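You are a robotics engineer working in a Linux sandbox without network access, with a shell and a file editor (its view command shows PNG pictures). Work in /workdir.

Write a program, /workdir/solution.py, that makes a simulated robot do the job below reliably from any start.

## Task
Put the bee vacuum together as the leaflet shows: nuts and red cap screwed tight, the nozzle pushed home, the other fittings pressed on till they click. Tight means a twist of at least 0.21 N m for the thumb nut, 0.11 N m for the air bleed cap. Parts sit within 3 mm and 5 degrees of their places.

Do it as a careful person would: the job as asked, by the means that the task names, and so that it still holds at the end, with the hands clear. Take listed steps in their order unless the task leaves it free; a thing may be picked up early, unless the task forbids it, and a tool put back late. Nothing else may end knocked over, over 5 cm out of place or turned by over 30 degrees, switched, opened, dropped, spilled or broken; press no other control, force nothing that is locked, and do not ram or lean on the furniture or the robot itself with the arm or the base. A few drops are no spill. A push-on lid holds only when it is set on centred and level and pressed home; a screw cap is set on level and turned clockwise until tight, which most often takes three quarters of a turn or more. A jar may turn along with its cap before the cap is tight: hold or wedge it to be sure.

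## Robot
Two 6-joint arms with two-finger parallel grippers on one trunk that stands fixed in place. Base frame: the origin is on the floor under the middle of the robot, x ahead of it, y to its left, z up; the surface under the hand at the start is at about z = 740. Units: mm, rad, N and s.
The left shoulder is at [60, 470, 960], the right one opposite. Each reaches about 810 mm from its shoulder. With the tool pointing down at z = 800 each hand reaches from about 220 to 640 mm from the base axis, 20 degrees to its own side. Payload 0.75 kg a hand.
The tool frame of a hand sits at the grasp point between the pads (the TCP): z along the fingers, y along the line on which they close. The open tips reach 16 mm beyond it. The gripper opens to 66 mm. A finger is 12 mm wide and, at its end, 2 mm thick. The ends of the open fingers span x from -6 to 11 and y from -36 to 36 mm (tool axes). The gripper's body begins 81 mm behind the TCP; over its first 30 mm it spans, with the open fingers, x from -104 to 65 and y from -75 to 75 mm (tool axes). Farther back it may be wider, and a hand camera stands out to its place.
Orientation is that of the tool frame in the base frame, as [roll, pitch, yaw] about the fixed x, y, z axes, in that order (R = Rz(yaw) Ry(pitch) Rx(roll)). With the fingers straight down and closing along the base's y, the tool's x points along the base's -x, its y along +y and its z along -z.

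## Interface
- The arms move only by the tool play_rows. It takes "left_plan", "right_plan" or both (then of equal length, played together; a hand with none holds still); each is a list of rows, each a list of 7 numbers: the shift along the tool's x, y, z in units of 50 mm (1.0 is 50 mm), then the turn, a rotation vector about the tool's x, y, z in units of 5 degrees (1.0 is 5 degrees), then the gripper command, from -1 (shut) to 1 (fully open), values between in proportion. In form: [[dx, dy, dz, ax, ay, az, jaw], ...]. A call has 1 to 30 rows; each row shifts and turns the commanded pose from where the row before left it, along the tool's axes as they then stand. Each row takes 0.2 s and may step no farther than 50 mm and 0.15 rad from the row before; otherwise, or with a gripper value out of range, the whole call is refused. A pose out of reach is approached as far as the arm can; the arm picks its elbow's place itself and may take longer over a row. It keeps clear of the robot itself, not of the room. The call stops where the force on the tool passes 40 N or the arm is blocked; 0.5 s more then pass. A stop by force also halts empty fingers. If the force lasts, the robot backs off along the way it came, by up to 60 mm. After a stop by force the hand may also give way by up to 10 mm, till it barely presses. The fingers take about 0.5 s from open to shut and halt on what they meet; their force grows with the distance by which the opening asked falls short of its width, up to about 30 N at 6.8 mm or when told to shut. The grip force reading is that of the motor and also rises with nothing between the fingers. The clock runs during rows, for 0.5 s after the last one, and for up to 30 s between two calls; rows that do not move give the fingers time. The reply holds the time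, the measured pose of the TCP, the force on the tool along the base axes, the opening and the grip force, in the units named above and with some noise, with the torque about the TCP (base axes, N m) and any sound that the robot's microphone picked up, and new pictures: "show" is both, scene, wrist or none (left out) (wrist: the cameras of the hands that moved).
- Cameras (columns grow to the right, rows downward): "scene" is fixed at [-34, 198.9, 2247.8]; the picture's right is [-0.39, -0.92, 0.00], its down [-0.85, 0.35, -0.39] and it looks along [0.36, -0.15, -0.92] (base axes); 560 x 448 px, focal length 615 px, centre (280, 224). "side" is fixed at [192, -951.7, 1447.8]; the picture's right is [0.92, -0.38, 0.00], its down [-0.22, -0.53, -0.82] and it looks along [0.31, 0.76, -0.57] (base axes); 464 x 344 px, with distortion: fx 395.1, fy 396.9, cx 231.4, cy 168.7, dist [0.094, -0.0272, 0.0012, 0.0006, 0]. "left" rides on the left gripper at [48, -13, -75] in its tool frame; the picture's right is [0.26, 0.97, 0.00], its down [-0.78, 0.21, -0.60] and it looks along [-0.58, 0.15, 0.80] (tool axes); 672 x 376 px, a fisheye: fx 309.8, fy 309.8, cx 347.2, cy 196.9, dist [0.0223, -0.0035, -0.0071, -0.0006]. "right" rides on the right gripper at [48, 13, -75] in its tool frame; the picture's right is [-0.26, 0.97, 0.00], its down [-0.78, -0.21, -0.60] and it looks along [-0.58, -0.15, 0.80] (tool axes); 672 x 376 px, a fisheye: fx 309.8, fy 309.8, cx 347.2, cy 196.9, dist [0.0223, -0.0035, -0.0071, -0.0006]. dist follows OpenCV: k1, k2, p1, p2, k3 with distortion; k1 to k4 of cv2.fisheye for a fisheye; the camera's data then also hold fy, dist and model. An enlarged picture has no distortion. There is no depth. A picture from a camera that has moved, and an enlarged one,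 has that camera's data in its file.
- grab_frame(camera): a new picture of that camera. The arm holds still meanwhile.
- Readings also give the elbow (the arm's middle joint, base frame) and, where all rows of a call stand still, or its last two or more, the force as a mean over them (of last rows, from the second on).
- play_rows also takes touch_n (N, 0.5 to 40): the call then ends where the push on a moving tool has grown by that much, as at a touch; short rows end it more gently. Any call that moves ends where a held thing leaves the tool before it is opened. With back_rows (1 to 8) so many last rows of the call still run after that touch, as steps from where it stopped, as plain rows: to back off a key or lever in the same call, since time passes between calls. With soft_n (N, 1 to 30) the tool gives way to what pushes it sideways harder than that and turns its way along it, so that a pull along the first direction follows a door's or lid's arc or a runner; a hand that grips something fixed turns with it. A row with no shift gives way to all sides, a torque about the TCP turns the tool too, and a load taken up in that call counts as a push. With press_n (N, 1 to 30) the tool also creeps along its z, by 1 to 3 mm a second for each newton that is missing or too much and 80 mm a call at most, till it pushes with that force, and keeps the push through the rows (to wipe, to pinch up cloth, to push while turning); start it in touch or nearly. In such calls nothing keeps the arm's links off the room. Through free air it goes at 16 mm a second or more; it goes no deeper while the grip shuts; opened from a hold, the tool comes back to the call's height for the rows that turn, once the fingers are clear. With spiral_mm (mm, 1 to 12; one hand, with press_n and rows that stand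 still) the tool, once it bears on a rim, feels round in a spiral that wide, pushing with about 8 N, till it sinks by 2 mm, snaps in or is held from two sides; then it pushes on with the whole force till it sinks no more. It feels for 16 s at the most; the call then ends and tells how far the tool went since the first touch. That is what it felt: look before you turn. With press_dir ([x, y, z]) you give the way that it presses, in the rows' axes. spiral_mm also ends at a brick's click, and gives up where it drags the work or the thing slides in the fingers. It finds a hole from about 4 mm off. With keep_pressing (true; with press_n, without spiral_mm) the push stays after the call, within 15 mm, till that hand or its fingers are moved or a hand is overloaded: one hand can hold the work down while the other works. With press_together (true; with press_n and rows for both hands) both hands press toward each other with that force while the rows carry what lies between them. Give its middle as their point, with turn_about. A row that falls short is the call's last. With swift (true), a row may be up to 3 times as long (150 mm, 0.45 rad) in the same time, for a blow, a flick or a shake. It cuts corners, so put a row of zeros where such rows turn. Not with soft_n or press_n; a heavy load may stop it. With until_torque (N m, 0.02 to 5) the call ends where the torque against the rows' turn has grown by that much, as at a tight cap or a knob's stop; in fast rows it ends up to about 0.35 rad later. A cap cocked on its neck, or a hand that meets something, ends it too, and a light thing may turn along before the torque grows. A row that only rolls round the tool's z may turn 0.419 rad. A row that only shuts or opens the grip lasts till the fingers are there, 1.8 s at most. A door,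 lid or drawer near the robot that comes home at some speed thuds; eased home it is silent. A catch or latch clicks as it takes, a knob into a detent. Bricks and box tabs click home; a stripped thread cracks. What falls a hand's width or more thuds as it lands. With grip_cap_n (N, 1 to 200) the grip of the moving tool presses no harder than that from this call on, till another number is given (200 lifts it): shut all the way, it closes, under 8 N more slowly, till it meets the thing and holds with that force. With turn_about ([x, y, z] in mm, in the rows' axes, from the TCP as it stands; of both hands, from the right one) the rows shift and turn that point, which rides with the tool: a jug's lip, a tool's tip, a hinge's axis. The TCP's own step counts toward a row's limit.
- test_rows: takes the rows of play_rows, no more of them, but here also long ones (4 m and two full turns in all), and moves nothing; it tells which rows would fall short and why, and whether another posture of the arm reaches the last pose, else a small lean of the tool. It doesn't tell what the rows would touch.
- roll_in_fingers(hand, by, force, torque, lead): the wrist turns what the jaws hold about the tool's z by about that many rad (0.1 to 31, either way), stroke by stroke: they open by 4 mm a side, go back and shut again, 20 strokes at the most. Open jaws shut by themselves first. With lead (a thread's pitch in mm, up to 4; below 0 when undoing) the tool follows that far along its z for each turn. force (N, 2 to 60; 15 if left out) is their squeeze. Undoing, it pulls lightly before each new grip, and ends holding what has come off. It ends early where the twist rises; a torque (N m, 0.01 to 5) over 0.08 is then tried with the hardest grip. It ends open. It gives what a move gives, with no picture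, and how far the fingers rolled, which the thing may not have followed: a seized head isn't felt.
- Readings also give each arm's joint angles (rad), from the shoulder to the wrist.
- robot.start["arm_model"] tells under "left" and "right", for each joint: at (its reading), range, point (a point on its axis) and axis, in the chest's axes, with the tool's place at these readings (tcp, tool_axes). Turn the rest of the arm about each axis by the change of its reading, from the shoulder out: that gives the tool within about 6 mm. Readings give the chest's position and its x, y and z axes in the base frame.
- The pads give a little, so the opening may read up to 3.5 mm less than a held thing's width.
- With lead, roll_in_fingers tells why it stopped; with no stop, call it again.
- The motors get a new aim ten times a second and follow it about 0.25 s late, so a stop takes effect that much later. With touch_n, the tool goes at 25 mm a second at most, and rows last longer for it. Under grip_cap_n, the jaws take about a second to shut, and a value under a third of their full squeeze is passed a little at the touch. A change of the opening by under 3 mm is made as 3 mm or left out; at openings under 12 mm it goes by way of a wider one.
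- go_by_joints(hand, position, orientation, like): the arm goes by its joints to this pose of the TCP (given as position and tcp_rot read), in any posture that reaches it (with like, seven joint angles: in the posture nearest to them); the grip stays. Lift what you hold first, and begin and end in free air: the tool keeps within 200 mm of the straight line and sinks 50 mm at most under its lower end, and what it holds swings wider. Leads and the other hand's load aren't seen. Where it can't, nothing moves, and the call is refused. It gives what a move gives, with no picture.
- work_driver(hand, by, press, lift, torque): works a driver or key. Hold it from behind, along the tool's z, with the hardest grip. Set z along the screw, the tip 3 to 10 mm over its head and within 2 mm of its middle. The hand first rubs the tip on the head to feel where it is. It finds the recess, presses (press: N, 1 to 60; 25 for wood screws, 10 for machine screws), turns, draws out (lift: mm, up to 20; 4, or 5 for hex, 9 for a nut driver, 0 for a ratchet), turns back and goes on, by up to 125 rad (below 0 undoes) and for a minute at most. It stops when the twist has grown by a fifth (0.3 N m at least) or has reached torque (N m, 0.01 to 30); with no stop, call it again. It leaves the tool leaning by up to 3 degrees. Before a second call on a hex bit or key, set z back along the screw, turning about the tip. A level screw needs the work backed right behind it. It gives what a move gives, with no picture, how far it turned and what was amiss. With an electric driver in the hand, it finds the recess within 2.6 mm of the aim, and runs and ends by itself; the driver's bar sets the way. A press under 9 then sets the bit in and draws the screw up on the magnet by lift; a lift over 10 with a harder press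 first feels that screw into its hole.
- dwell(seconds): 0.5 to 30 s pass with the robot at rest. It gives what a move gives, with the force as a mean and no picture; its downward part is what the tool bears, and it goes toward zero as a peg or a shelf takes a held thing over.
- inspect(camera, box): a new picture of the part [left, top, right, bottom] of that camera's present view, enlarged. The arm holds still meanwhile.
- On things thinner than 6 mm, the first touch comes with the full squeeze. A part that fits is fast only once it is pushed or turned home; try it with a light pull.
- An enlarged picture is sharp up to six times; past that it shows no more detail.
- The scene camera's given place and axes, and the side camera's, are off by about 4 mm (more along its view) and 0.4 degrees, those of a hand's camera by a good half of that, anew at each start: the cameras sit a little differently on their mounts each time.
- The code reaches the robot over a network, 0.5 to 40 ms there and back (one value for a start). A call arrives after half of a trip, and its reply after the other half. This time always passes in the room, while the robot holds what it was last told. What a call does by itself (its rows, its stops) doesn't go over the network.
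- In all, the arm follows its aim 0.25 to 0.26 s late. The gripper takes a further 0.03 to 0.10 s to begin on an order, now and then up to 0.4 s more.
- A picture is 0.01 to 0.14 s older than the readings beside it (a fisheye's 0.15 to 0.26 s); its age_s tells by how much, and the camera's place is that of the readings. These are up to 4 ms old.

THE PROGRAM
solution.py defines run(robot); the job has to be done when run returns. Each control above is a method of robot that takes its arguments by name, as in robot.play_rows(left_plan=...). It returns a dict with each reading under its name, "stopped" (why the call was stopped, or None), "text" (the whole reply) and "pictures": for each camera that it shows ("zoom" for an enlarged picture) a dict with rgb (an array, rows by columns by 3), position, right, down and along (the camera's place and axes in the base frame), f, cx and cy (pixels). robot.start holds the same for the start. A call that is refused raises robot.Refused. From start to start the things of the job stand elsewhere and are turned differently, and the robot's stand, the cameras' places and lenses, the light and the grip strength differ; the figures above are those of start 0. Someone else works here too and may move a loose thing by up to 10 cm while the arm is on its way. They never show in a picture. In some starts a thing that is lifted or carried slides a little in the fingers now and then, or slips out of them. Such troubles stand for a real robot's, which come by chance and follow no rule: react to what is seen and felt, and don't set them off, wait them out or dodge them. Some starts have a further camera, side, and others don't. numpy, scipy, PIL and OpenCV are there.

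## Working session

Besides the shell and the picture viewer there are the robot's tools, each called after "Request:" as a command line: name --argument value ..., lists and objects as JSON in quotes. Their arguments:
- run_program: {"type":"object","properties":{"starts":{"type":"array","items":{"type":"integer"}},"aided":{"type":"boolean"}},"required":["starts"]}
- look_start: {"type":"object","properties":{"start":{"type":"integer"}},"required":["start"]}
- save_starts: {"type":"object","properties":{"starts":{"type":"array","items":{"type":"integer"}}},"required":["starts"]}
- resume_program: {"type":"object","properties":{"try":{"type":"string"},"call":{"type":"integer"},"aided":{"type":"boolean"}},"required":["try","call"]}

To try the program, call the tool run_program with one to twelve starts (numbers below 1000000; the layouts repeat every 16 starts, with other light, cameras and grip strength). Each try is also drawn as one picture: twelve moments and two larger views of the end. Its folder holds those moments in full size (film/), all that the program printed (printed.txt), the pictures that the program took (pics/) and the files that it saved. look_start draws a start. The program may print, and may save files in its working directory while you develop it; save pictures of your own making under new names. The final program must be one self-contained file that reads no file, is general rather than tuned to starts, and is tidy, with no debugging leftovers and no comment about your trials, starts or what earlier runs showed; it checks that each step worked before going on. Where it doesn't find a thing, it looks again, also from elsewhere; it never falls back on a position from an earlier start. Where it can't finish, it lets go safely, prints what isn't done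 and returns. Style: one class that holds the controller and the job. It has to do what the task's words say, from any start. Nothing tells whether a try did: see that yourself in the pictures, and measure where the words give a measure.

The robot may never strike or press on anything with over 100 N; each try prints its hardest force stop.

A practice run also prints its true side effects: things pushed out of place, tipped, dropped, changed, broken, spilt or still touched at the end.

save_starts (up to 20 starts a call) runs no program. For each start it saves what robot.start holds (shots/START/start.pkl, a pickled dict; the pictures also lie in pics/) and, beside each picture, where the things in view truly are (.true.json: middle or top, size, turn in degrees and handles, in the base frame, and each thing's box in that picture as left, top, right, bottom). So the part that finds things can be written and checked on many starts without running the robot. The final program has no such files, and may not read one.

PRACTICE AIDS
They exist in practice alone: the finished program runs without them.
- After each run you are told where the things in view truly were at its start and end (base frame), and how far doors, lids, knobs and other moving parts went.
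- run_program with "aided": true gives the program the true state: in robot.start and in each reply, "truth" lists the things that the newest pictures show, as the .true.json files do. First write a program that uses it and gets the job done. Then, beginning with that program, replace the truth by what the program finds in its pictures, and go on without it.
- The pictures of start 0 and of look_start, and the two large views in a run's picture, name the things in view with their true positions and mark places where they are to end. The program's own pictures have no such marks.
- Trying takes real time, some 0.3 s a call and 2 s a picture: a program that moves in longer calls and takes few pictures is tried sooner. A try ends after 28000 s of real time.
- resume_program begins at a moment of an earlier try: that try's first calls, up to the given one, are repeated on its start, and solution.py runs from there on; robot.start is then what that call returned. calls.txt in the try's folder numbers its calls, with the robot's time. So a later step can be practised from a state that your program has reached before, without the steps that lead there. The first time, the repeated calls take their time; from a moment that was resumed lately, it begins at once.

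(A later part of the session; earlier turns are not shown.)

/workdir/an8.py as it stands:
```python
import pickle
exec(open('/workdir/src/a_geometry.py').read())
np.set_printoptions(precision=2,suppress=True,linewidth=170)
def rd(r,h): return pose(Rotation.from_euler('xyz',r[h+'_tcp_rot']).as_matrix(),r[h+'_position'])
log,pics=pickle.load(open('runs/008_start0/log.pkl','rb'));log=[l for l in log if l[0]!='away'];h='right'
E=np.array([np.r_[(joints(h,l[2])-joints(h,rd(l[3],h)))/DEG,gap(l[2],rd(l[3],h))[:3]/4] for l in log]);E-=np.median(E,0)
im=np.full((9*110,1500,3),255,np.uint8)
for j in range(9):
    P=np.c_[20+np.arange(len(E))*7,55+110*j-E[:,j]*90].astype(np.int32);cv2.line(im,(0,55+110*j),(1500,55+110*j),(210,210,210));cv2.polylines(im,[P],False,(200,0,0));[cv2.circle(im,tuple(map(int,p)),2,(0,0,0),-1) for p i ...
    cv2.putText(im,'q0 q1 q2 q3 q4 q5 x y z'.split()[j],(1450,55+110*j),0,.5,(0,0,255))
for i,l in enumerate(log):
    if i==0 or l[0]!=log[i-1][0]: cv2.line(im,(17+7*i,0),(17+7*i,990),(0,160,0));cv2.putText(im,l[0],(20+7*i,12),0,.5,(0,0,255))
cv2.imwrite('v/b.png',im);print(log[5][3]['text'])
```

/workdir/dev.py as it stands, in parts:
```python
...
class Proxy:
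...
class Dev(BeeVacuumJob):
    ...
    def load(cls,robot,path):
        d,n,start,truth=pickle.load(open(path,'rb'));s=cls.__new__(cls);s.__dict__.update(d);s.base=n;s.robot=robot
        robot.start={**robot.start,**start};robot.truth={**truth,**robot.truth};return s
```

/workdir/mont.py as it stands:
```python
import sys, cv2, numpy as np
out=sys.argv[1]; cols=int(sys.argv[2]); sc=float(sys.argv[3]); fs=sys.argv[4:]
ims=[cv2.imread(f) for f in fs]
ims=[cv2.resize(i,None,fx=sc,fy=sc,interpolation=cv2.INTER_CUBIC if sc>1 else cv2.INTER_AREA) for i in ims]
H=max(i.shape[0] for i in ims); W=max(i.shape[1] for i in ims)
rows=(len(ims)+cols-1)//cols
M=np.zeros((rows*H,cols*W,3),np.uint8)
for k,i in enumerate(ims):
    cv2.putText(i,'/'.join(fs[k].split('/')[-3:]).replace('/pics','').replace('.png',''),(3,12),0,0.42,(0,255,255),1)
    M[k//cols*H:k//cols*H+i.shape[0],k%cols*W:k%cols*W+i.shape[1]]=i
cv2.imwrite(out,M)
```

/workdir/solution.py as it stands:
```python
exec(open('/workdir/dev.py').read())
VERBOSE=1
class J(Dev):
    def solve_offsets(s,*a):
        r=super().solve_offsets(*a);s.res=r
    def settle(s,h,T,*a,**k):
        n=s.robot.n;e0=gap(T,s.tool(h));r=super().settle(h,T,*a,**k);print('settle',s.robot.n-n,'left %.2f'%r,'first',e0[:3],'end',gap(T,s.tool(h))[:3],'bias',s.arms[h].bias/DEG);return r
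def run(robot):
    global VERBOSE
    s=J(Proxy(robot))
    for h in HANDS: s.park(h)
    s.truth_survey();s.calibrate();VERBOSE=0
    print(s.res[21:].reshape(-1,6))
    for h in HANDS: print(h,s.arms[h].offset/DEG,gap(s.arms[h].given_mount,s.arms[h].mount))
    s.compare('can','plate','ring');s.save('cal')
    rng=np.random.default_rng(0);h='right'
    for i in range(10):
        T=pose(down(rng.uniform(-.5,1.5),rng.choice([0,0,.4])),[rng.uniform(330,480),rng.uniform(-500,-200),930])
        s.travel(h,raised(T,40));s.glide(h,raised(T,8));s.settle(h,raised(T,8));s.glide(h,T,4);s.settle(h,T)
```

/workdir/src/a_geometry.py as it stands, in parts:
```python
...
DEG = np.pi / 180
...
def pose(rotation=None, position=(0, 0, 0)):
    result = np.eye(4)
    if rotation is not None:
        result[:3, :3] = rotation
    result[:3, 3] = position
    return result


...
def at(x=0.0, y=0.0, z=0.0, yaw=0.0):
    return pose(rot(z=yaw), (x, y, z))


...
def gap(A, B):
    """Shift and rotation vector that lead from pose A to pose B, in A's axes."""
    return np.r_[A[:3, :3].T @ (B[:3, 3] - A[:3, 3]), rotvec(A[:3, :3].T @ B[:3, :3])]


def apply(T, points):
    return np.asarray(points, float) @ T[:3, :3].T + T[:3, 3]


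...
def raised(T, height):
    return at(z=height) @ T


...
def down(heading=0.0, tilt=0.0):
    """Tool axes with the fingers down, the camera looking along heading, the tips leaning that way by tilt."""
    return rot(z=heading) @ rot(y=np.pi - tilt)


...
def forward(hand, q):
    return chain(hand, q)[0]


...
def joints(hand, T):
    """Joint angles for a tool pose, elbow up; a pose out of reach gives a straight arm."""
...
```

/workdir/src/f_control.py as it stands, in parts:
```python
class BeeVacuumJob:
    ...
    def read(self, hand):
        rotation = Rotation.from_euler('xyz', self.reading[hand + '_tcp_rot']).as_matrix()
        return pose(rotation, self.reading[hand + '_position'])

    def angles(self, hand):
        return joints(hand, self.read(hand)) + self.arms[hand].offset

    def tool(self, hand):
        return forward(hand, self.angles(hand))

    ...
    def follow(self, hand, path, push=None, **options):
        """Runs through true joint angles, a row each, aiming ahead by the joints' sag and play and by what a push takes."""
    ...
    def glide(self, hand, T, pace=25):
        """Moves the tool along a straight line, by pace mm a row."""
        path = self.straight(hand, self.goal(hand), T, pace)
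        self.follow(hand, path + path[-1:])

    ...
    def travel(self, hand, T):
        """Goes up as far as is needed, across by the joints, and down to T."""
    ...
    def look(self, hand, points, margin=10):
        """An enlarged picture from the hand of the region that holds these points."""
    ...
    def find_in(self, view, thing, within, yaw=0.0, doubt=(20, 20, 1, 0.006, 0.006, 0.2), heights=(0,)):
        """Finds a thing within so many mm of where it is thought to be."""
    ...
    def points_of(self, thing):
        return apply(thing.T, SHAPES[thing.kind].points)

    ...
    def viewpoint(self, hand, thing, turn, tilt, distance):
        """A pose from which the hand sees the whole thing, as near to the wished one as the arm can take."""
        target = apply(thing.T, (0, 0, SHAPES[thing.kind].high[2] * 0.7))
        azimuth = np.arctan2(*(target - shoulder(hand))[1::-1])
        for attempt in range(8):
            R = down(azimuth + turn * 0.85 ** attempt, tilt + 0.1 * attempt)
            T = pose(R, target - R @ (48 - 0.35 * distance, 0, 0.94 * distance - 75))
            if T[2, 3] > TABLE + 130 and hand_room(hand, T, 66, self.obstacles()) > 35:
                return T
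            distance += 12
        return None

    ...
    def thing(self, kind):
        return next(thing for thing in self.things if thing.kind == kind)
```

```bash
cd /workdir
head -56 runs/009_start4/printed.txt | grep -v "share.*moved \[ *-\?0\.[0-9]* *-\?0\.[0-9]* *-\?0\." | cut -c1-130; python3 mont.py v/a.png 5 0.55 runs/009_start4/ov/*.jpg
```

```text
    fit ov001 ring share 0.98 n 172 moved [-1.83 -0.2   1.45 -3.65 -1.73  0.  ]
    fit ov004 can share 0.78 n 236 moved [ 0.74  0.62  1.84  0.42 -0.42 -0.69]
    fit ov005 can share 0.75 n 205 moved [ 1.12  1.65  1.41  0.62 -0.11  0.  ]
    fit ov006 can share 0.72 n 204 moved [ 1.24 -0.83  1.16  0.26 -0.73 -0.16]
    fit ov008 plate share 0.96 n 462 moved [-0.18  0.79 -1.04 -0.44 -3.41 -0.8 ]
    fit ov011 can share 0.79 n 245 moved [-0.44  0.07  1.41 -0.36  0.04 -0.48]
    fit ov012 can share 0.70 n 203 moved [ 0.45 -0.3   1.38 -0.42 -0.03  0.05]
[[-0.54  0.66  1.16  0.73  0.12  0.  ]
 [-0.86 -2.34  1.48  0.93 -0.06  0.  ]
 [ 2.41  0.69  0.87  1.67  0.58 -0.  ]
 [-0.45  0.15 -0.64 -0.66  0.68  0.32]
 [ 1.81 -2.23 -0.47 -0.38 -0.02 -0.38]
 [-0.81  1.31 -1.31 -1.57  2.43  0.24]
 [ 0.14 -1.33  1.19  0.19  0.48  0.11]
 [ 0.13  2.04  1.35 -0.56 -0.65 -0.12]
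 [-0.24 -0.26  1.13  0.21  0.65  0.23]
 [ 0.63  0.39 -0.58  0.7  -0.38 -0.03]
 [-0.46 -0.05 -1.05  1.78  0.11 -0.19]
 [-0.11 -0.19 -0.45  0.02 -0.08  0.46]]
left [-1.16  0.45 -0.15  3.97 -1.15 -0.74] [-2.2   1.26 -3.76  0.    0.   -0.  ]
right [-0.96  0.24 -0.14  3.44 -1.24  3.37] [ 2.9   1.16 -4.23  0.   -0.   -0.  ]
   truth can [392.0, -127.0, 808.0] yaw -173.0 tilt 0 mine-true [2.36 4.04 0.  ] dyaw -0.0
   truth ring [392.0, 157.0, 744.0] yaw -83.0 tilt 0 mine-true [2.74 4.33 0.  ] 
   truth plate [388.0, -362.0, 753.0] yaw -87.0 tilt 0 mine-true [3.73 3.13 0.2 ] dyaw -0.4
== checkpoint cal: call 35, clock 104.2
settle 1 left 0.63 first [-3.52 -1.79 -5.64] end [-0.08 -0.59 -0.68] bias [ 0.13  0.38  0.79 -0.68 -0.28  0.24]
settle 2 left 0.66 first [0.42 0.99 0.33] end [0.11 0.61 0.79] bias [-0.    0.71  0.09 -0.59  0.22  0.27]
settle 1 left 0.40 first [-0.43 -3.29 -2.5 ] end [ 0.23 -0.31  0.61] bias [ 0.08  0.3   1.22 -0.14 -0.62 -0.07]
settle 6 left 1.42 first [0.42 1.14 0.39] end [0.94 0.6  2.36] bias [-0.01  0.81  0.74 -0.07 -0.16  0.13]
settle 2 left 0.50 first [-0.29 -0.33  2.37] end [0.04 0.3  0.84] bias [-0.06  0.18  1.   -0.03 -0.23 -0.15]
settle 2 left 0.60 first [ 0.89  0.18 -1.27] end [-0.61 -0.05  0.89] bias [-0.02  0.19  0.8   0.11 -0.29  0.11]
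settle 3 left 0.69 first [ 1.    1.7  -1.89] end [-0.01  0.7  -0.74] bias [-0.04  0.15  0.43 -0.2  -0.07 -0.22]
settle 1 left 0.52 first [-1.26  0.95 -3.75] end [-0.25  0.44  0.33] bias [ 0.01  0.58  0.58 -0.42  0.08  0.46]
settle 3 left 0.68 first [0.8  1.2  1.03] end [ 0.26  0.65 -0.07] bias [-0.13  0.31  0.29 -0.05 -0.06  0.01]
settle 2 left 0.38 first [-1.07 -0.56 -1.24] end [ 0.24 -0.25  0.58] bias [-0.14  0.49  0.58  0.08 -0.1  -0.2 ]
settle 5 left 0.38 first [0.93 1.2  0.5 ] end [-0.14  0.31 -0.64] bias [-0.19  0.43  0.26 -0.23  0.07 -0.11]
settle 1 left 0.12 first [-1.37 -0.16 -2.35] end [ 0.02 -0.13 -0.05] bias [-0.14  0.51  0.65 -0.34 -0.19 -0.05]
```

View /workdir/v/a.png

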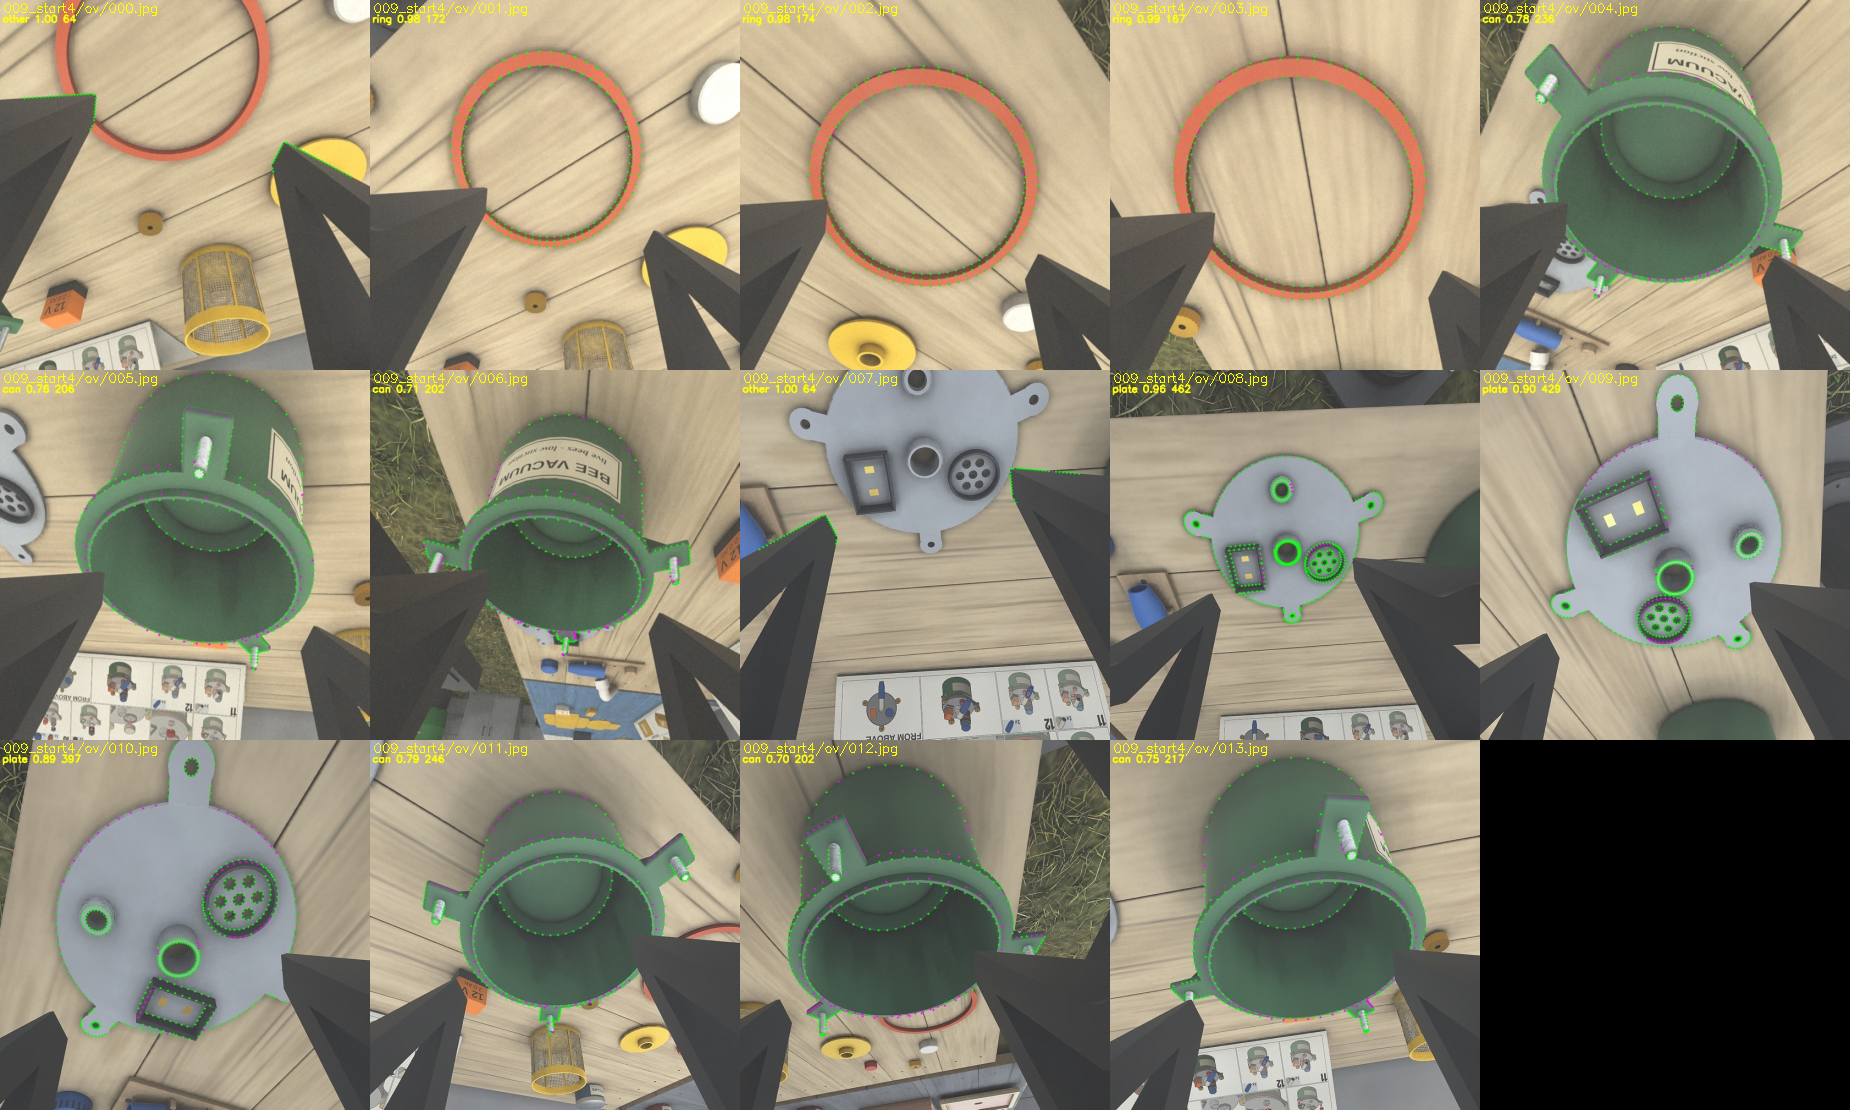

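```bash
cd /workdir; cat > solution.py <<'E'
exec(open('/workdir/dev.py').read())
class G:
    def __init__(s,r,job): s.r=r;s.job=job;s.start=r.start
    def play_rows(s,**k):
        h='right';T=s.job.arms[h].aim
        return s.r.go_by_joints(hand=h,position=T[:3,3].tolist(),orientation=Rotation.from_matrix(T[:3,:3]).as_euler('xyz').tolist())
def run(robot):
    s=Dev.load(Proxy(robot),'/workdir/runs/009_start4/ck_cal.pkl');h='right';pl=s.thing('plate');rob=s.robot
    for turn,tilt in((0,0),(1.2,.15),(-1.2,.15),(.3,.6),(0,0)):
        s.travel(h,s.viewpoint(h,pl,turn,tilt,250));o=[]
        for i in range(3):
            v=s.look(h,s.points_of(pl),10);f=s.find_in(v,pl,10,0.03,(30,30,30,.15,.15,.15));o.append(gap(pl.T,f.T)*[1,1,1,1/DEG,1/DEG,1/DEG])
        print(*o)
    rng=np.random.default_rng(0);E={0:[],1:[]};B=[]
    for i in range(28):
        if i%2==0: T=pose(down(rng.uniform(-.5,1.5),rng.choice([0,0,.4])),[rng.uniform(330,520),rng.uniform(-500,-200),930])
        s.travel(h,raised(T,40));s.glide(h,T,15);arm=s.arms[h];e=[]
        if i%2: s.robot=G(rob,s)
        for k in range(6):
            q=s.angles(h);e.append(np.r_[apply(T,(0,0,10))-apply(s.tool(h),(0,0,10)),(joints(h,T)-q)/DEG,arm.lag])
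            arm.bias=arm.bias+arm.goal+arm.offset-q;arm.goal=q-arm.offset
            if k==0: B.append(arm.bias/DEG)
            s.follow(h,[joints(h,T)])
        s.robot=rob;E[i%2].append(e)
    pickle.dump((E,B),open('log.pkl','wb'))
    for m in E:
        e=np.array(E[m]);print('method',m);print(np.sqrt((e[:,:,:9]**2).mean(0)))
    print(np.mean(B,0),np.std(B,0))
E
```

```text
(no output)
```

Request:
resume_program --try "009_start4" --call 35 --aided true

```text
start 4: the program crashed; ended at 123 s after 13 calls; force stops 0; side effects: none; picture: runs/010_start4/film.png
truly, at the start (base frame, mm): vacuum can middle [392.0, -127.0, 808.0], turned -173.0 degrees; mesh catch cage middle [659.0, 71.0, 790.0], turned -175.0 degrees; seal ring middle [392.0, 157.0, 744.0], turned -83.0 degrees; vacuum top plate middle [388.0, -362.0, 753.0], turned -87.0 degrees; fan filter middle [411.0, 303.0, 749.0], turned 109.0 degrees; suction nozzle middle [450.0, -534.0, 765.0], turned -90.0 degrees; catch cage top middle [570.0, 236.0, 751.0], turned -72.0 degrees; thumb nut middle [527.0, 50.0, 748.0], turned 92.0 degrees; thumb nut middle [456.0, 396.0, 748.0], turned -51.0 degrees; thumb nut middle [268.0, 64.0, 748.0], turned -101.0 degrees; air bleed cap middle [554.0, 350.0, 748.0], turned -16.0 degrees; fan motor middle [684.0, -578.0, 777.0], turned 127.0 degrees; exhaust muffler middle [356.0, -574.0, 753.0], turned -10.0 degrees; battery pack middle [583.0, -134.0, 765.0], turned -6.0 degrees; inlet elbow middle [524.0, -667.0, 761.0], turned 33.0 degrees
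truly, at the end (base frame, mm): vacuum can middle [392.0, -127.0, 808.0], turned -173.0 degrees; mesh catch cage middle [659.0, 71.0, 790.0], turned -175.0 degrees; seal ring middle [392.0, 157.0, 744.0], turned -83.0 degrees; vacuum top plate middle [388.0, -362.0, 753.0], turned -87.0 degrees; fan filter middle [411.0, 303.0, 749.0], turned 109.0 degrees; suction nozzle middle [450.0, -534.0, 765.0], turned -90.0 degrees; catch cage top middle [570.0, 236.0, 751.0], turned -72.0 degrees; thumb nut middle [527.0, 50.0, 748.0], turned 92.0 degrees; thumb nut middle [456.0, 396.0, 748.0], turned -51.0 degrees; thumb nut middle [268.0, 64.0, 748.0], turned -101.0 degrees; air bleed cap middle [554.0, 350.0, 748.0], turned -16.0 degrees; fan motor middle [684.0, -578.0, 777.0], turned 127.0 degrees; exhaust muffler middle [356.0, -574.0, 753.0], turned -10.0 degrees; battery pack middle [583.0, -134.0, 765.0], turned -6.0 degrees; inlet elbow middle [524.0, -667.0, 761.0], turned 33.0 degrees
[-0.32  0.29 -0.39 -0.02 -0.15 -0.01] [-0.28  0.14 -0.3  -0.03 -0.15 -0.02] [-0.3   0.17 -0.26 -0.04 -0.14 -0.02]
[-0.22 -0.8  -1.32  0.19  0.26  0.01] [-0.23 -0.81 -1.22  0.18  0.26  0.01] [-0.21 -0.82 -1.27  0.18  0.25  0.01]
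[ 0.69  0.27 -1.34 -0.02 -0.3  -0.11] [ 0.37  0.01 -0.59 -0.11 -0.17 -0.07] [ 0.27 -0.04 -0.42 -0.12 -0.13 -0.06]
Traceback (most recent call last):
  File "solution.py", line 10, in run
    s.travel(h,s.viewpoint(h,pl,turn,tilt,250));o=[]
    ~~~~~~~~^^^^^^^^^^^^^^^^^^^^^^^^^^^^^^^^^^^
  File "/workdir/job.py", line 661, in travel
TypeError: 'NoneType' object is not subscriptable
```

```bash
cd /workdir; sed -i 's/if T\[2, 3\] > TABLE + 130 and hand_room/if T[2, 3] > TABLE + 90 and hand_room/' src/f_control.py; sed -i 's/self.follow(hand, path + path\[-1:\])/self.follow(hand, path + path[-1:] * 3)/' src/f_control.py; sed -i 's/(.3,.6),(0,0))/(.3,.45),(0,0))/' solution.py
```

```text
(no output)
```

Request:
resume_program --try "009_start4" --call 35 --aided true

```text
start 4: the program ran to its end; ended at 419 s after 246 calls; force stops 0; side effects: none; picture: runs/011_start4/film.png
truly, at the start (base frame, mm): vacuum can middle [392.0, -127.0, 808.0], turned -173.0 degrees; mesh catch cage middle [659.0, 71.0, 790.0], turned -175.0 degrees; seal ring middle [392.0, 157.0, 744.0], turned -83.0 degrees; vacuum top plate middle [388.0, -362.0, 753.0], turned -87.0 degrees; fan filter middle [411.0, 303.0, 749.0], turned 109.0 degrees; suction nozzle middle [450.0, -534.0, 765.0], turned -90.0 degrees; catch cage top middle [570.0, 236.0, 751.0], turned -72.0 degrees; thumb nut middle [527.0, 50.0, 748.0], turned 92.0 degrees; thumb nut middle [456.0, 396.0, 748.0], turned -51.0 degrees; thumb nut middle [268.0, 64.0, 748.0], turned -101.0 degrees; air bleed cap middle [554.0, 350.0, 748.0], turned -16.0 degrees; fan motor middle [684.0, -578.0, 777.0], turned 127.0 degrees; exhaust muffler middle [356.0, -574.0, 753.0], turned -10.0 degrees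; battery pack middle [583.0, -134.0, 765.0], turned -6.0 degrees; inlet elbow middle [524.0, -667.0, 761.0], turned 33.0 degrees
truly, at the end (base frame, mm): vacuum can middle [392.0, -127.0, 808.0], turned -173.0 degrees; mesh catch cage middle [659.0, 71.0, 790.0], turned -175.0 degrees; seal ring middle [392.0, 157.0, 744.0], turned -83.0 degrees; vacuum top plate middle [388.0, -362.0, 753.0], turned -87.0 degrees; fan filter middle [411.0, 303.0, 749.0], turned 109.0 degrees; suction nozzle middle [450.0, -534.0, 765.0], turned -90.0 degrees; catch cage top middle [570.0, 236.0, 751.0], turned -72.0 degrees; thumb nut middle [527.0, 50.0, 748.0], turned 92.0 degrees; thumb nut middle [456.0, 396.0, 748.0], turned -51.0 degrees; thumb nut middle [268.0, 64.0, 748.0], turned -101.0 degrees; air bleed cap middle [554.0, 350.0, 748.0], turned -16.0 degrees; fan motor middle [684.0, -578.0, 777.0], turned 127.0 degrees; exhaust muffler middle [356.0, -574.0, 753.0], turned -10.0 degrees; battery pack middle [583.0, -134.0, 765.0], turned -6.0 degrees; inlet elbow middle [524.0, -667.0, 761.0], turned 33.0 degrees; bee vacuum leaflet middle [818.0, -306.0, 873.0], turned -92.0 degrees
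[-0.28  0.14 -0.39 -0.04 -0.15 -0.02] [-0.31  0.18 -0.29 -0.04 -0.14 -0.01] [-0.3   0.15 -0.34 -0.05 -0.15 -0.01]
[-0.27 -0.95 -0.9   0.14  0.19  0.02] [-0.27 -0.95 -0.86  0.12  0.19  0.02] [-0.23 -0.93 -0.89  0.13  0.17  0.02]
[ 0.77  0.29 -1.36  0.01 -0.3  -0.1 ] [ 0.78  0.31 -1.34  0.01 -0.3  -0.1 ] [ 0.78  0.31 -1.35 -0.01 -0.31 -0.1 ]
[ 0.69 -0.15  0.38  0.13 -0.01  0.01] [ 0.69 -0.13  0.4   0.13 -0.01  0.01] [ 0.69 -0.12  0.4   0.13 -0.01  0.01]
[-0.27  0.12 -0.38 -0.02 -0.14  0.01] [-0.38  0.1  -0.29 -0.02 -0.15  0.01] [-0.38  0.18 -0.28 -0.04 -0.13  0.02]
method 0
[[1.26 1.19 1.99 0.18 0.22 0.24 0.23 0.23 0.26]
 [0.72 0.89 0.98 0.13 0.13 0.16 0.18 0.25 0.27]
 [0.7  0.71 1.18 0.11 0.13 0.12 0.17 0.15 0.29]
 [0.88 0.81 1.03 0.09 0.16 0.12 0.21 0.24 0.34]
 [0.79 0.6  0.98 0.08 0.1  0.1  0.12 0.18 0.24]
 [0.74 0.5  0.98 0.1  0.14 0.12 0.17 0.2  0.26]]
method 1
[[0.92 0.66 1.21 0.13 0.15 0.28 0.26 0.25 0.36]
 [0.64 0.75 1.05 0.12 0.15 0.18 0.19 0.26 0.33]
 [1.02 0.66 1.2  0.11 0.13 0.16 0.17 0.2  0.34]
 [0.91 0.6  1.24 0.1  0.19 0.11 0.16 0.25 0.21]
 [0.71 0.69 1.4  0.11 0.16 0.16 0.18 0.19 0.36]
 [0.95 0.57 1.1  0.05 0.09 0.15 0.14 0.18 0.26]]
[ 0.03  0.06  0.09 -0.03 -0.02 -0.03] [0.11 0.18 0.21 0.19 0.18 0.24]
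```

```bash
cd /workdir; python3 - <<'E'
import pickle,numpy as np
np.set_printoptions(precision=2,suppress=True,linewidth=170)
E,B=pickle.load(open('runs/011_start4/log.pkl','rb'))
half=np.array([.1,.7,.3,.1,.12,.18])
for m in(0,1):
  e=np.array(E[m]);err=e[:,:,3:9];lag=e[:,:,9:]
  dc=err[:,:-1]+half*np.diff(lag,axis=1);dm=-np.diff(err,axis=1)
  for j in(0,1,3,5):
    print('m',m,'joint',j)
    for t in range(3): print('   cmd',dc[t,:,j],'meas',dm[t,:,j])
  for j in range(6):
    c=np.polyfit(dc[...,j].ravel(),dm[...,j].ravel(),1);print(j,c,(np.polyval(c,dc[...,j].ravel())-dm[...,j].ravel()).std().round(3))
E
```

```text
m 0 joint 0
   cmd [ 0.42 -0.51  0.24  0.09  0.01] meas [ 0.54 -0.35 -0.06  0.08  0.17]
   cmd [-0.31 -0.1   0.33  0.04  0.  ] meas [-0.01 -0.23  0.1   0.03  0.01]
   cmd [-0.23 -0.02  0.16  0.08  0.04] meas [-0.01 -0.04  0.   -0.02  0.14]
m 0 joint 1
   cmd [ 0.64  0.06  0.02 -1.8   0.05] meas [ 0.59  0.03  0.42 -0.4  -0.32]
   cmd [-0.13 -1.15 -0.52  0.38  0.7 ] meas [ 0.16  0.02 -0.26 -0.05  0.01]
   cmd [ 0.13  0.   -0.51 -0.79 -0.43] meas [ 0.13  0.09  0.05 -0.01 -0.4 ]
m 0 joint 3
   cmd [-0.46  0.32 -0.31  0.24 -0.35] meas [-0.59  0.23 -0.15  0.19 -0.33]
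   cmd [ 0.06 -0.26 -0.04  0.05  0.21] meas [ 0.12 -0.02 -0.05 -0.05  0.11]
   cmd [-0.34  0.49  0.01 -0.29 -0.13] meas [-0.43  0.28  0.1   0.04 -0.41]
m 0 joint 5
   cmd [ 0.65 -0.5   0.77 -0.71  0.16] meas [ 0.43 -0.56  0.76 -0.37 -0.1 ]
   cmd [-0.49  0.8  -0.43 -0.08  0.64] meas [-0.58  0.52  0.01 -0.36  0.38]
   cmd [-0.56  0.49  0.17 -0.79  0.75] meas [-0.34 -0.04  0.6  -0.82  0.72]
0 [0.46 0.01] 0.125
1 [0.15 0.03] 0.176
2 [0.23 0.03] 0.178
3 [ 0.75 -0.  ] 0.18
4 [ 0.6  -0.03] 0.251
5 [ 0.71 -0.01] 0.29
m 1 joint 0
   cmd [ 0.37  0.17 -0.45 -0.07  0.38] meas [ 0.01  0.42 -0.18 -0.26  0.2 ]
   cmd [-0.24 -0.06 -0.05  0.35  0.06] meas [-0.   -0.01 -0.2   0.09  0.1 ]
   cmd [ 0.27  0.04 -0.24 -0.04 -0.08] meas [ 0.03  0.08 -0.01  0.04 -0.1 ]
m 1 joint 1
   cmd [-1.59 -0.2  -0.2  -0.12  1.49] meas [ 0.02 -0.01 -0.08 -0.27  0.06]
   cmd [-0.92 -0.8   1.2   0.78 -1.77] meas [ 0.03 -0.36 -0.21  0.77 -0.26]
   cmd [ 0.24 -1.69  0.32  0.28  0.79] meas [ 0.53 -0.35  0.01 -0.08  0.08]
m 1 joint 3
   cmd [-0.32  0.56  0.4  -0.35 -0.17] meas [-0.48 -0.04  0.55  0.03 -0.24]
   cmd [ 0.54 -0.35  0.24 -0.56  0.3 ] meas [ 0.5  -0.19  0.4  -0.46  0.05]
   cmd [-0.42 -0.01  0.26  0.13 -0.32] meas [-0.2  -0.08 -0.07  0.25 -0.28]
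m 1 joint 5
   cmd [-0.89  0.98 -0.87 -0.08  0.57] meas [-1.15  1.12 -0.43 -0.28  0.41]
   cmd [-0.23 -0.03  0.09  0.64 -0.72] meas [-0.2  -0.05 -0.34  0.72 -0.72]
   cmd [-0.1   0.58  0.1  -0.54 -0.2 ] meas [-0.32  0.12  0.28  0.02 -0.52]
0 [0.44 0.  ] 0.119
1 [0.13 0.01] 0.187
2 [0.26 0.04] 0.202
3 [ 0.74 -0.01] 0.172
4 [ 0.74 -0.03] 0.247
5 [ 0.79 -0.02] 0.308
```

```bash
cd /workdir; python3 - <<'E'
import pickle,numpy as np
exec(open('/workdir/src/a_geometry.py').read())
np.set_printoptions(precision=2,suppress=True,linewidth=190)
E,B=pickle.load(open('runs/011_start4/log.pkl','rb'))
half=np.array([.1,.7,.3,.1,.12,.18])
e=np.array(E[0]+E[1]);err=e[:,:,3:9];lag=e[:,:,9:]
dc=err[:,:-1]+half*np.diff(lag,axis=1);dm=-np.diff(err,axis=1)
for j in range(6):
    A=np.c_[dc[:,1:,j].ravel(),dc[:,:-1,j].ravel(),dm[:,:-1,j].ravel(),np.sign(dc[:,1:,j].ravel())];y=dm[:,1:,j].ravel();c=np.linalg.lstsq(A,y,rcond=None)[0];print(j,c,(A@c-y).std().round(3))
def rd(r,h): return pose(Rotation.from_euler('xyz',r[h+'_tcp_rot']).as_matrix(),r[h+'_position'])
log,pics=pickle.load(open('runs/007_start0/log.pkl','rb'))
t=[l for l in log if l[0]=='tri']
for k in(0,2):
  tt=t[44*k:44*k+44];h=tt[0][1]
  qc=np.array([joints(h,l[2]) for l in tt])/DEG;qm=np.array([joints(h,rd(l[3],h)) for l in tt])/DEG
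  for j in(0,3,5): print(j,'cmd',(qc[:26,j]-qc[0,j]));print('  meas',(qm[:26,j]-qc[0,j]))
print([l[3]['clock'] for l in tt[:8]])
E
```

```text
0 [ 0.28  0.36 -0.29  0.01] 0.09
1 [-0.01  0.2  -0.47  0.02] 0.134
2 [0.16 0.14 0.07 0.01] 0.125
3 [ 0.73  0.43 -0.32 -0.03] 0.159
4 [ 0.43  0.49 -0.35  0.02] 0.203
5 [ 0.59  0.62 -0.58  0.  ] 0.234
0 cmd [ 0.    0.08  0.15  0.23  0.3   0.38  0.45  0.53  0.6   0.53  0.45  0.38  0.3   0.23  0.15  0.08  0.   -0.07 -0.15 -0.22 -0.3  -0.38 -0.45 -0.53 -0.6  -0.53]
  meas [ 0.15  0.14  0.11  0.22  0.31  0.32  0.3   0.32  0.44  0.45  0.46  0.47  0.34  0.28  0.19  0.13  0.11  0.11  0.08  0.11  0.07 -0.18 -0.3  -0.41 -0.51 -0.51]
3 cmd [ 0.    0.08  0.15  0.23  0.3   0.38  0.45  0.52  0.6   0.52  0.45  0.38  0.3   0.23  0.15  0.08  0.   -0.08 -0.15 -0.22 -0.3  -0.37 -0.45 -0.52 -0.6  -0.52]
  meas [-0.04 -0.04  0.03  0.03  0.04  0.5   0.5   0.5   0.45  0.45  0.45  0.45  0.44  0.42  0.42  0.1   0.1   0.1   0.1  -0.36 -0.36 -0.36 -0.37 -0.3  -0.68 -0.68]
5 cmd [ 0.   0.1  0.2  0.3  0.4  0.5  0.6  0.7  0.8  0.7  0.6  0.5  0.4  0.3  0.2  0.1  0.  -0.1 -0.2 -0.3 -0.4 -0.5 -0.6 -0.7 -0.8 -0.7]
  meas [ 0.02  0.02  0.36  0.46  0.67  0.54  0.53  0.55  0.69  0.7   0.71  0.71  0.59  0.08 -0.01 -0.05 -0.07 -0.07 -0.11  0.   -0.03 -0.28 -0.41 -0.65 -0.7  -0.65]
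0 cmd [ 0.    0.08  0.15  0.23  0.3   0.38  0.45  0.53  0.6   0.53  0.45  0.38  0.3   0.23  0.15  0.08  0.   -0.08 -0.15 -0.22 -0.3  -0.38 -0.45 -0.52 -0.6  -0.52]
  meas [ 0.2   0.14  0.17  0.16  0.16  0.33  0.46  0.42  0.61  0.61  0.59  0.53  0.39  0.41  0.27  0.27  0.23  0.23 -0.1  -0.07 -0.26 -0.25 -0.33 -0.43 -0.55 -0.55]
3 cmd [ 0.    0.07  0.15  0.22  0.3   0.37  0.45  0.52  0.6   0.52  0.45  0.37  0.3   0.22  0.15  0.07  0.   -0.08 -0.15 -0.23 -0.3  -0.38 -0.45 -0.53 -0.6  -0.53]
  meas [-0.18  0.13 -0.02  0.21  0.36  0.38  0.26  0.39  0.53  0.53  0.6   0.66  0.25 -0.03  0.1  -0.6  -0.5  -0.63 -0.09 -0.13  0.08 -0.49 -0.39 -0.4  -0.48 -0.49]
5 cmd [ 0.   0.1  0.2  0.3  0.4  0.5  0.6  0.7  0.8  0.7  0.6  0.5  0.4  0.3  0.2  0.1  0.  -0.1 -0.2 -0.3 -0.4 -0.5 -0.6 -0.7 -0.8 -0.7]
  meas [ 0.14 -0.29  0.42  0.36  0.33  0.52  0.75  0.74  0.74  0.74  0.61  0.5   0.53  0.81  0.46  0.98  0.81  0.93 -0.46 -0.4  -0.76 -0.54 -0.7  -0.66 -0.85 -0.85]
[211.1, 211.8, 212.6, 213.3, 214.1, 214.8, 215.6, 216.3]
```

```bash
cd /workdir; cat > solution.py <<'E'
import pickle
exec(open('/workdir/src/a_geometry.py').read())
def rd(r,h): return pose(Rotation.from_euler('xyz',r[h+'_tcp_rot']).as_matrix(),r[h+'_position'])
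def run(robot):
    log=[];cmd={};pics=[]
    def keep(tag,h,r): log.append((tag,h,cmd[h].copy(),{k:v for k,v in r.items() if k not in('pictures','truth')}))
    def gbj(h,T,tag='gbj'):
        cmd[h]=T;r=robot.go_by_joints(hand=h,position=T[:3,3].tolist(),orientation=Rotation.from_matrix(T[:3,:3]).as_euler('xyz').tolist());keep(tag,h,r);return r
    def rows(tag,h,Ts,jaw=1,**k):
        P=[]
        for T in Ts: g=gap(cmd[h],T);P.append([*(g[:3]/50),*(g[3:]/(5*DEG)),jaw]);cmd[h]=T
        r=robot.play_rows(**{h+'_plan':np.array(P).tolist()},**k);keep(tag,h,r);return r
    h='right';T=pose(down(0.3),[480,-330,950]);gbj(h,T);keep('dwell',h,robot.dwell(seconds=20))
    for i in range(30): T=T@at(yaw=.1*DEG);rows('roll',h,[T])
    for i in range(30): T=T@at(yaw=.1*DEG);rows('roll x4',h,[T]*4)
    for i in range(30): T=T@at(yaw=.1*DEG);gbj(h,T,'roll gbj')
    for j in(4,3,0):
        for i in range(30): q=joints(h,T);q[j]+=.1*DEG;T=forward(h,q);rows('q%d'%j,h,[T])
    for i in range(30): T=T@at(y=1);rows('y 1mm',h,[T])
    pickle.dump((log,pics),open('log.pkl','wb'))
E
sed -i "s#runs/008_start0#'+__import__('sys').argv[1]+'#" an8.py
```

```text
(no output)
```

Request:
run_program --starts '[0]' --aided true

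```text
start 0: the program ran to its end; ended at 196 s after 212 calls; force stops 0; side effects: none; picture: runs/012_start0/film.png
truly, at the start (base frame, mm): vacuum can middle [457.0, -60.0, 808.0], turned -169.0 degrees; mesh catch cage middle [682.0, 128.0, 790.0], turned 149.0 degrees; seal ring middle [367.0, 169.0, 744.0], turned -90.0 degrees; vacuum top plate middle [383.0, -322.0, 753.0], turned -87.0 degrees; fan filter middle [457.0, 313.0, 749.0], turned 53.0 degrees; suction nozzle middle [450.0, -484.0, 765.0], turned -90.0 degrees; catch cage top middle [644.0, 307.0, 751.0], turned 71.0 degrees; thumb nut middle [388.0, 314.0, 748.0], turned 174.0 degrees; thumb nut middle [397.0, 400.0, 748.0], turned 158.0 degrees; thumb nut middle [439.0, 467.0, 748.0], turned 8.0 degrees; air bleed cap middle [302.0, 358.0, 748.0], turned 124.0 degrees; fan motor middle [556.0, -244.0, 777.0], turned -42.0 degrees; exhaust muffler middle [572.0, -363.0, 753.0], turned -143.0 degrees; battery pack middle [627.0, 3.0, 765.0], turned 91.0 degrees; inlet elbow middle [656.0, -545.0, 761.0], turned -68.0 degrees
truly, at the end (base frame, mm): vacuum can middle [457.0, -60.0, 808.0], turned -169.0 degrees; mesh catch cage middle [682.0, 128.0, 790.0], turned 149.0 degrees; seal ring middle [367.0, 169.0, 744.0], turned -90.0 degrees; vacuum top plate middle [383.0, -322.0, 753.0], turned -87.0 degrees; fan filter middle [457.0, 313.0, 749.0], turned 53.0 degrees; suction nozzle middle [450.0, -484.0, 765.0], turned -90.0 degrees; catch cage top middle [644.0, 307.0, 751.0], turned 71.0 degrees; thumb nut middle [388.0, 314.0, 748.0], turned 174.0 degrees; thumb nut middle [397.0, 400.0, 748.0], turned 158.0 degrees; thumb nut middle [439.0, 467.0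, 748.0], turned 8.0 degrees; air bleed cap middle [302.0, 358.0, 748.0], turned 124.0 degrees; fan motor middle [556.0, -244.0, 777.0], turned -42.0 degrees; exhaust muffler middle [572.0, -363.0, 753.0], turned -143.0 degrees; battery pack middle [627.0, 3.0, 765.0], turned 91.0 degrees; inlet elbow middle [656.0, -545.0, 761.0], turned -68.0 degrees; bee vacuum leaflet middle [809.0, -220.0, 873.0], turned -84.0 degrees
```

```bash
cd /workdir; python3 an8.py runs/012_start0 >/dev/null
```

```text
(no output)
```

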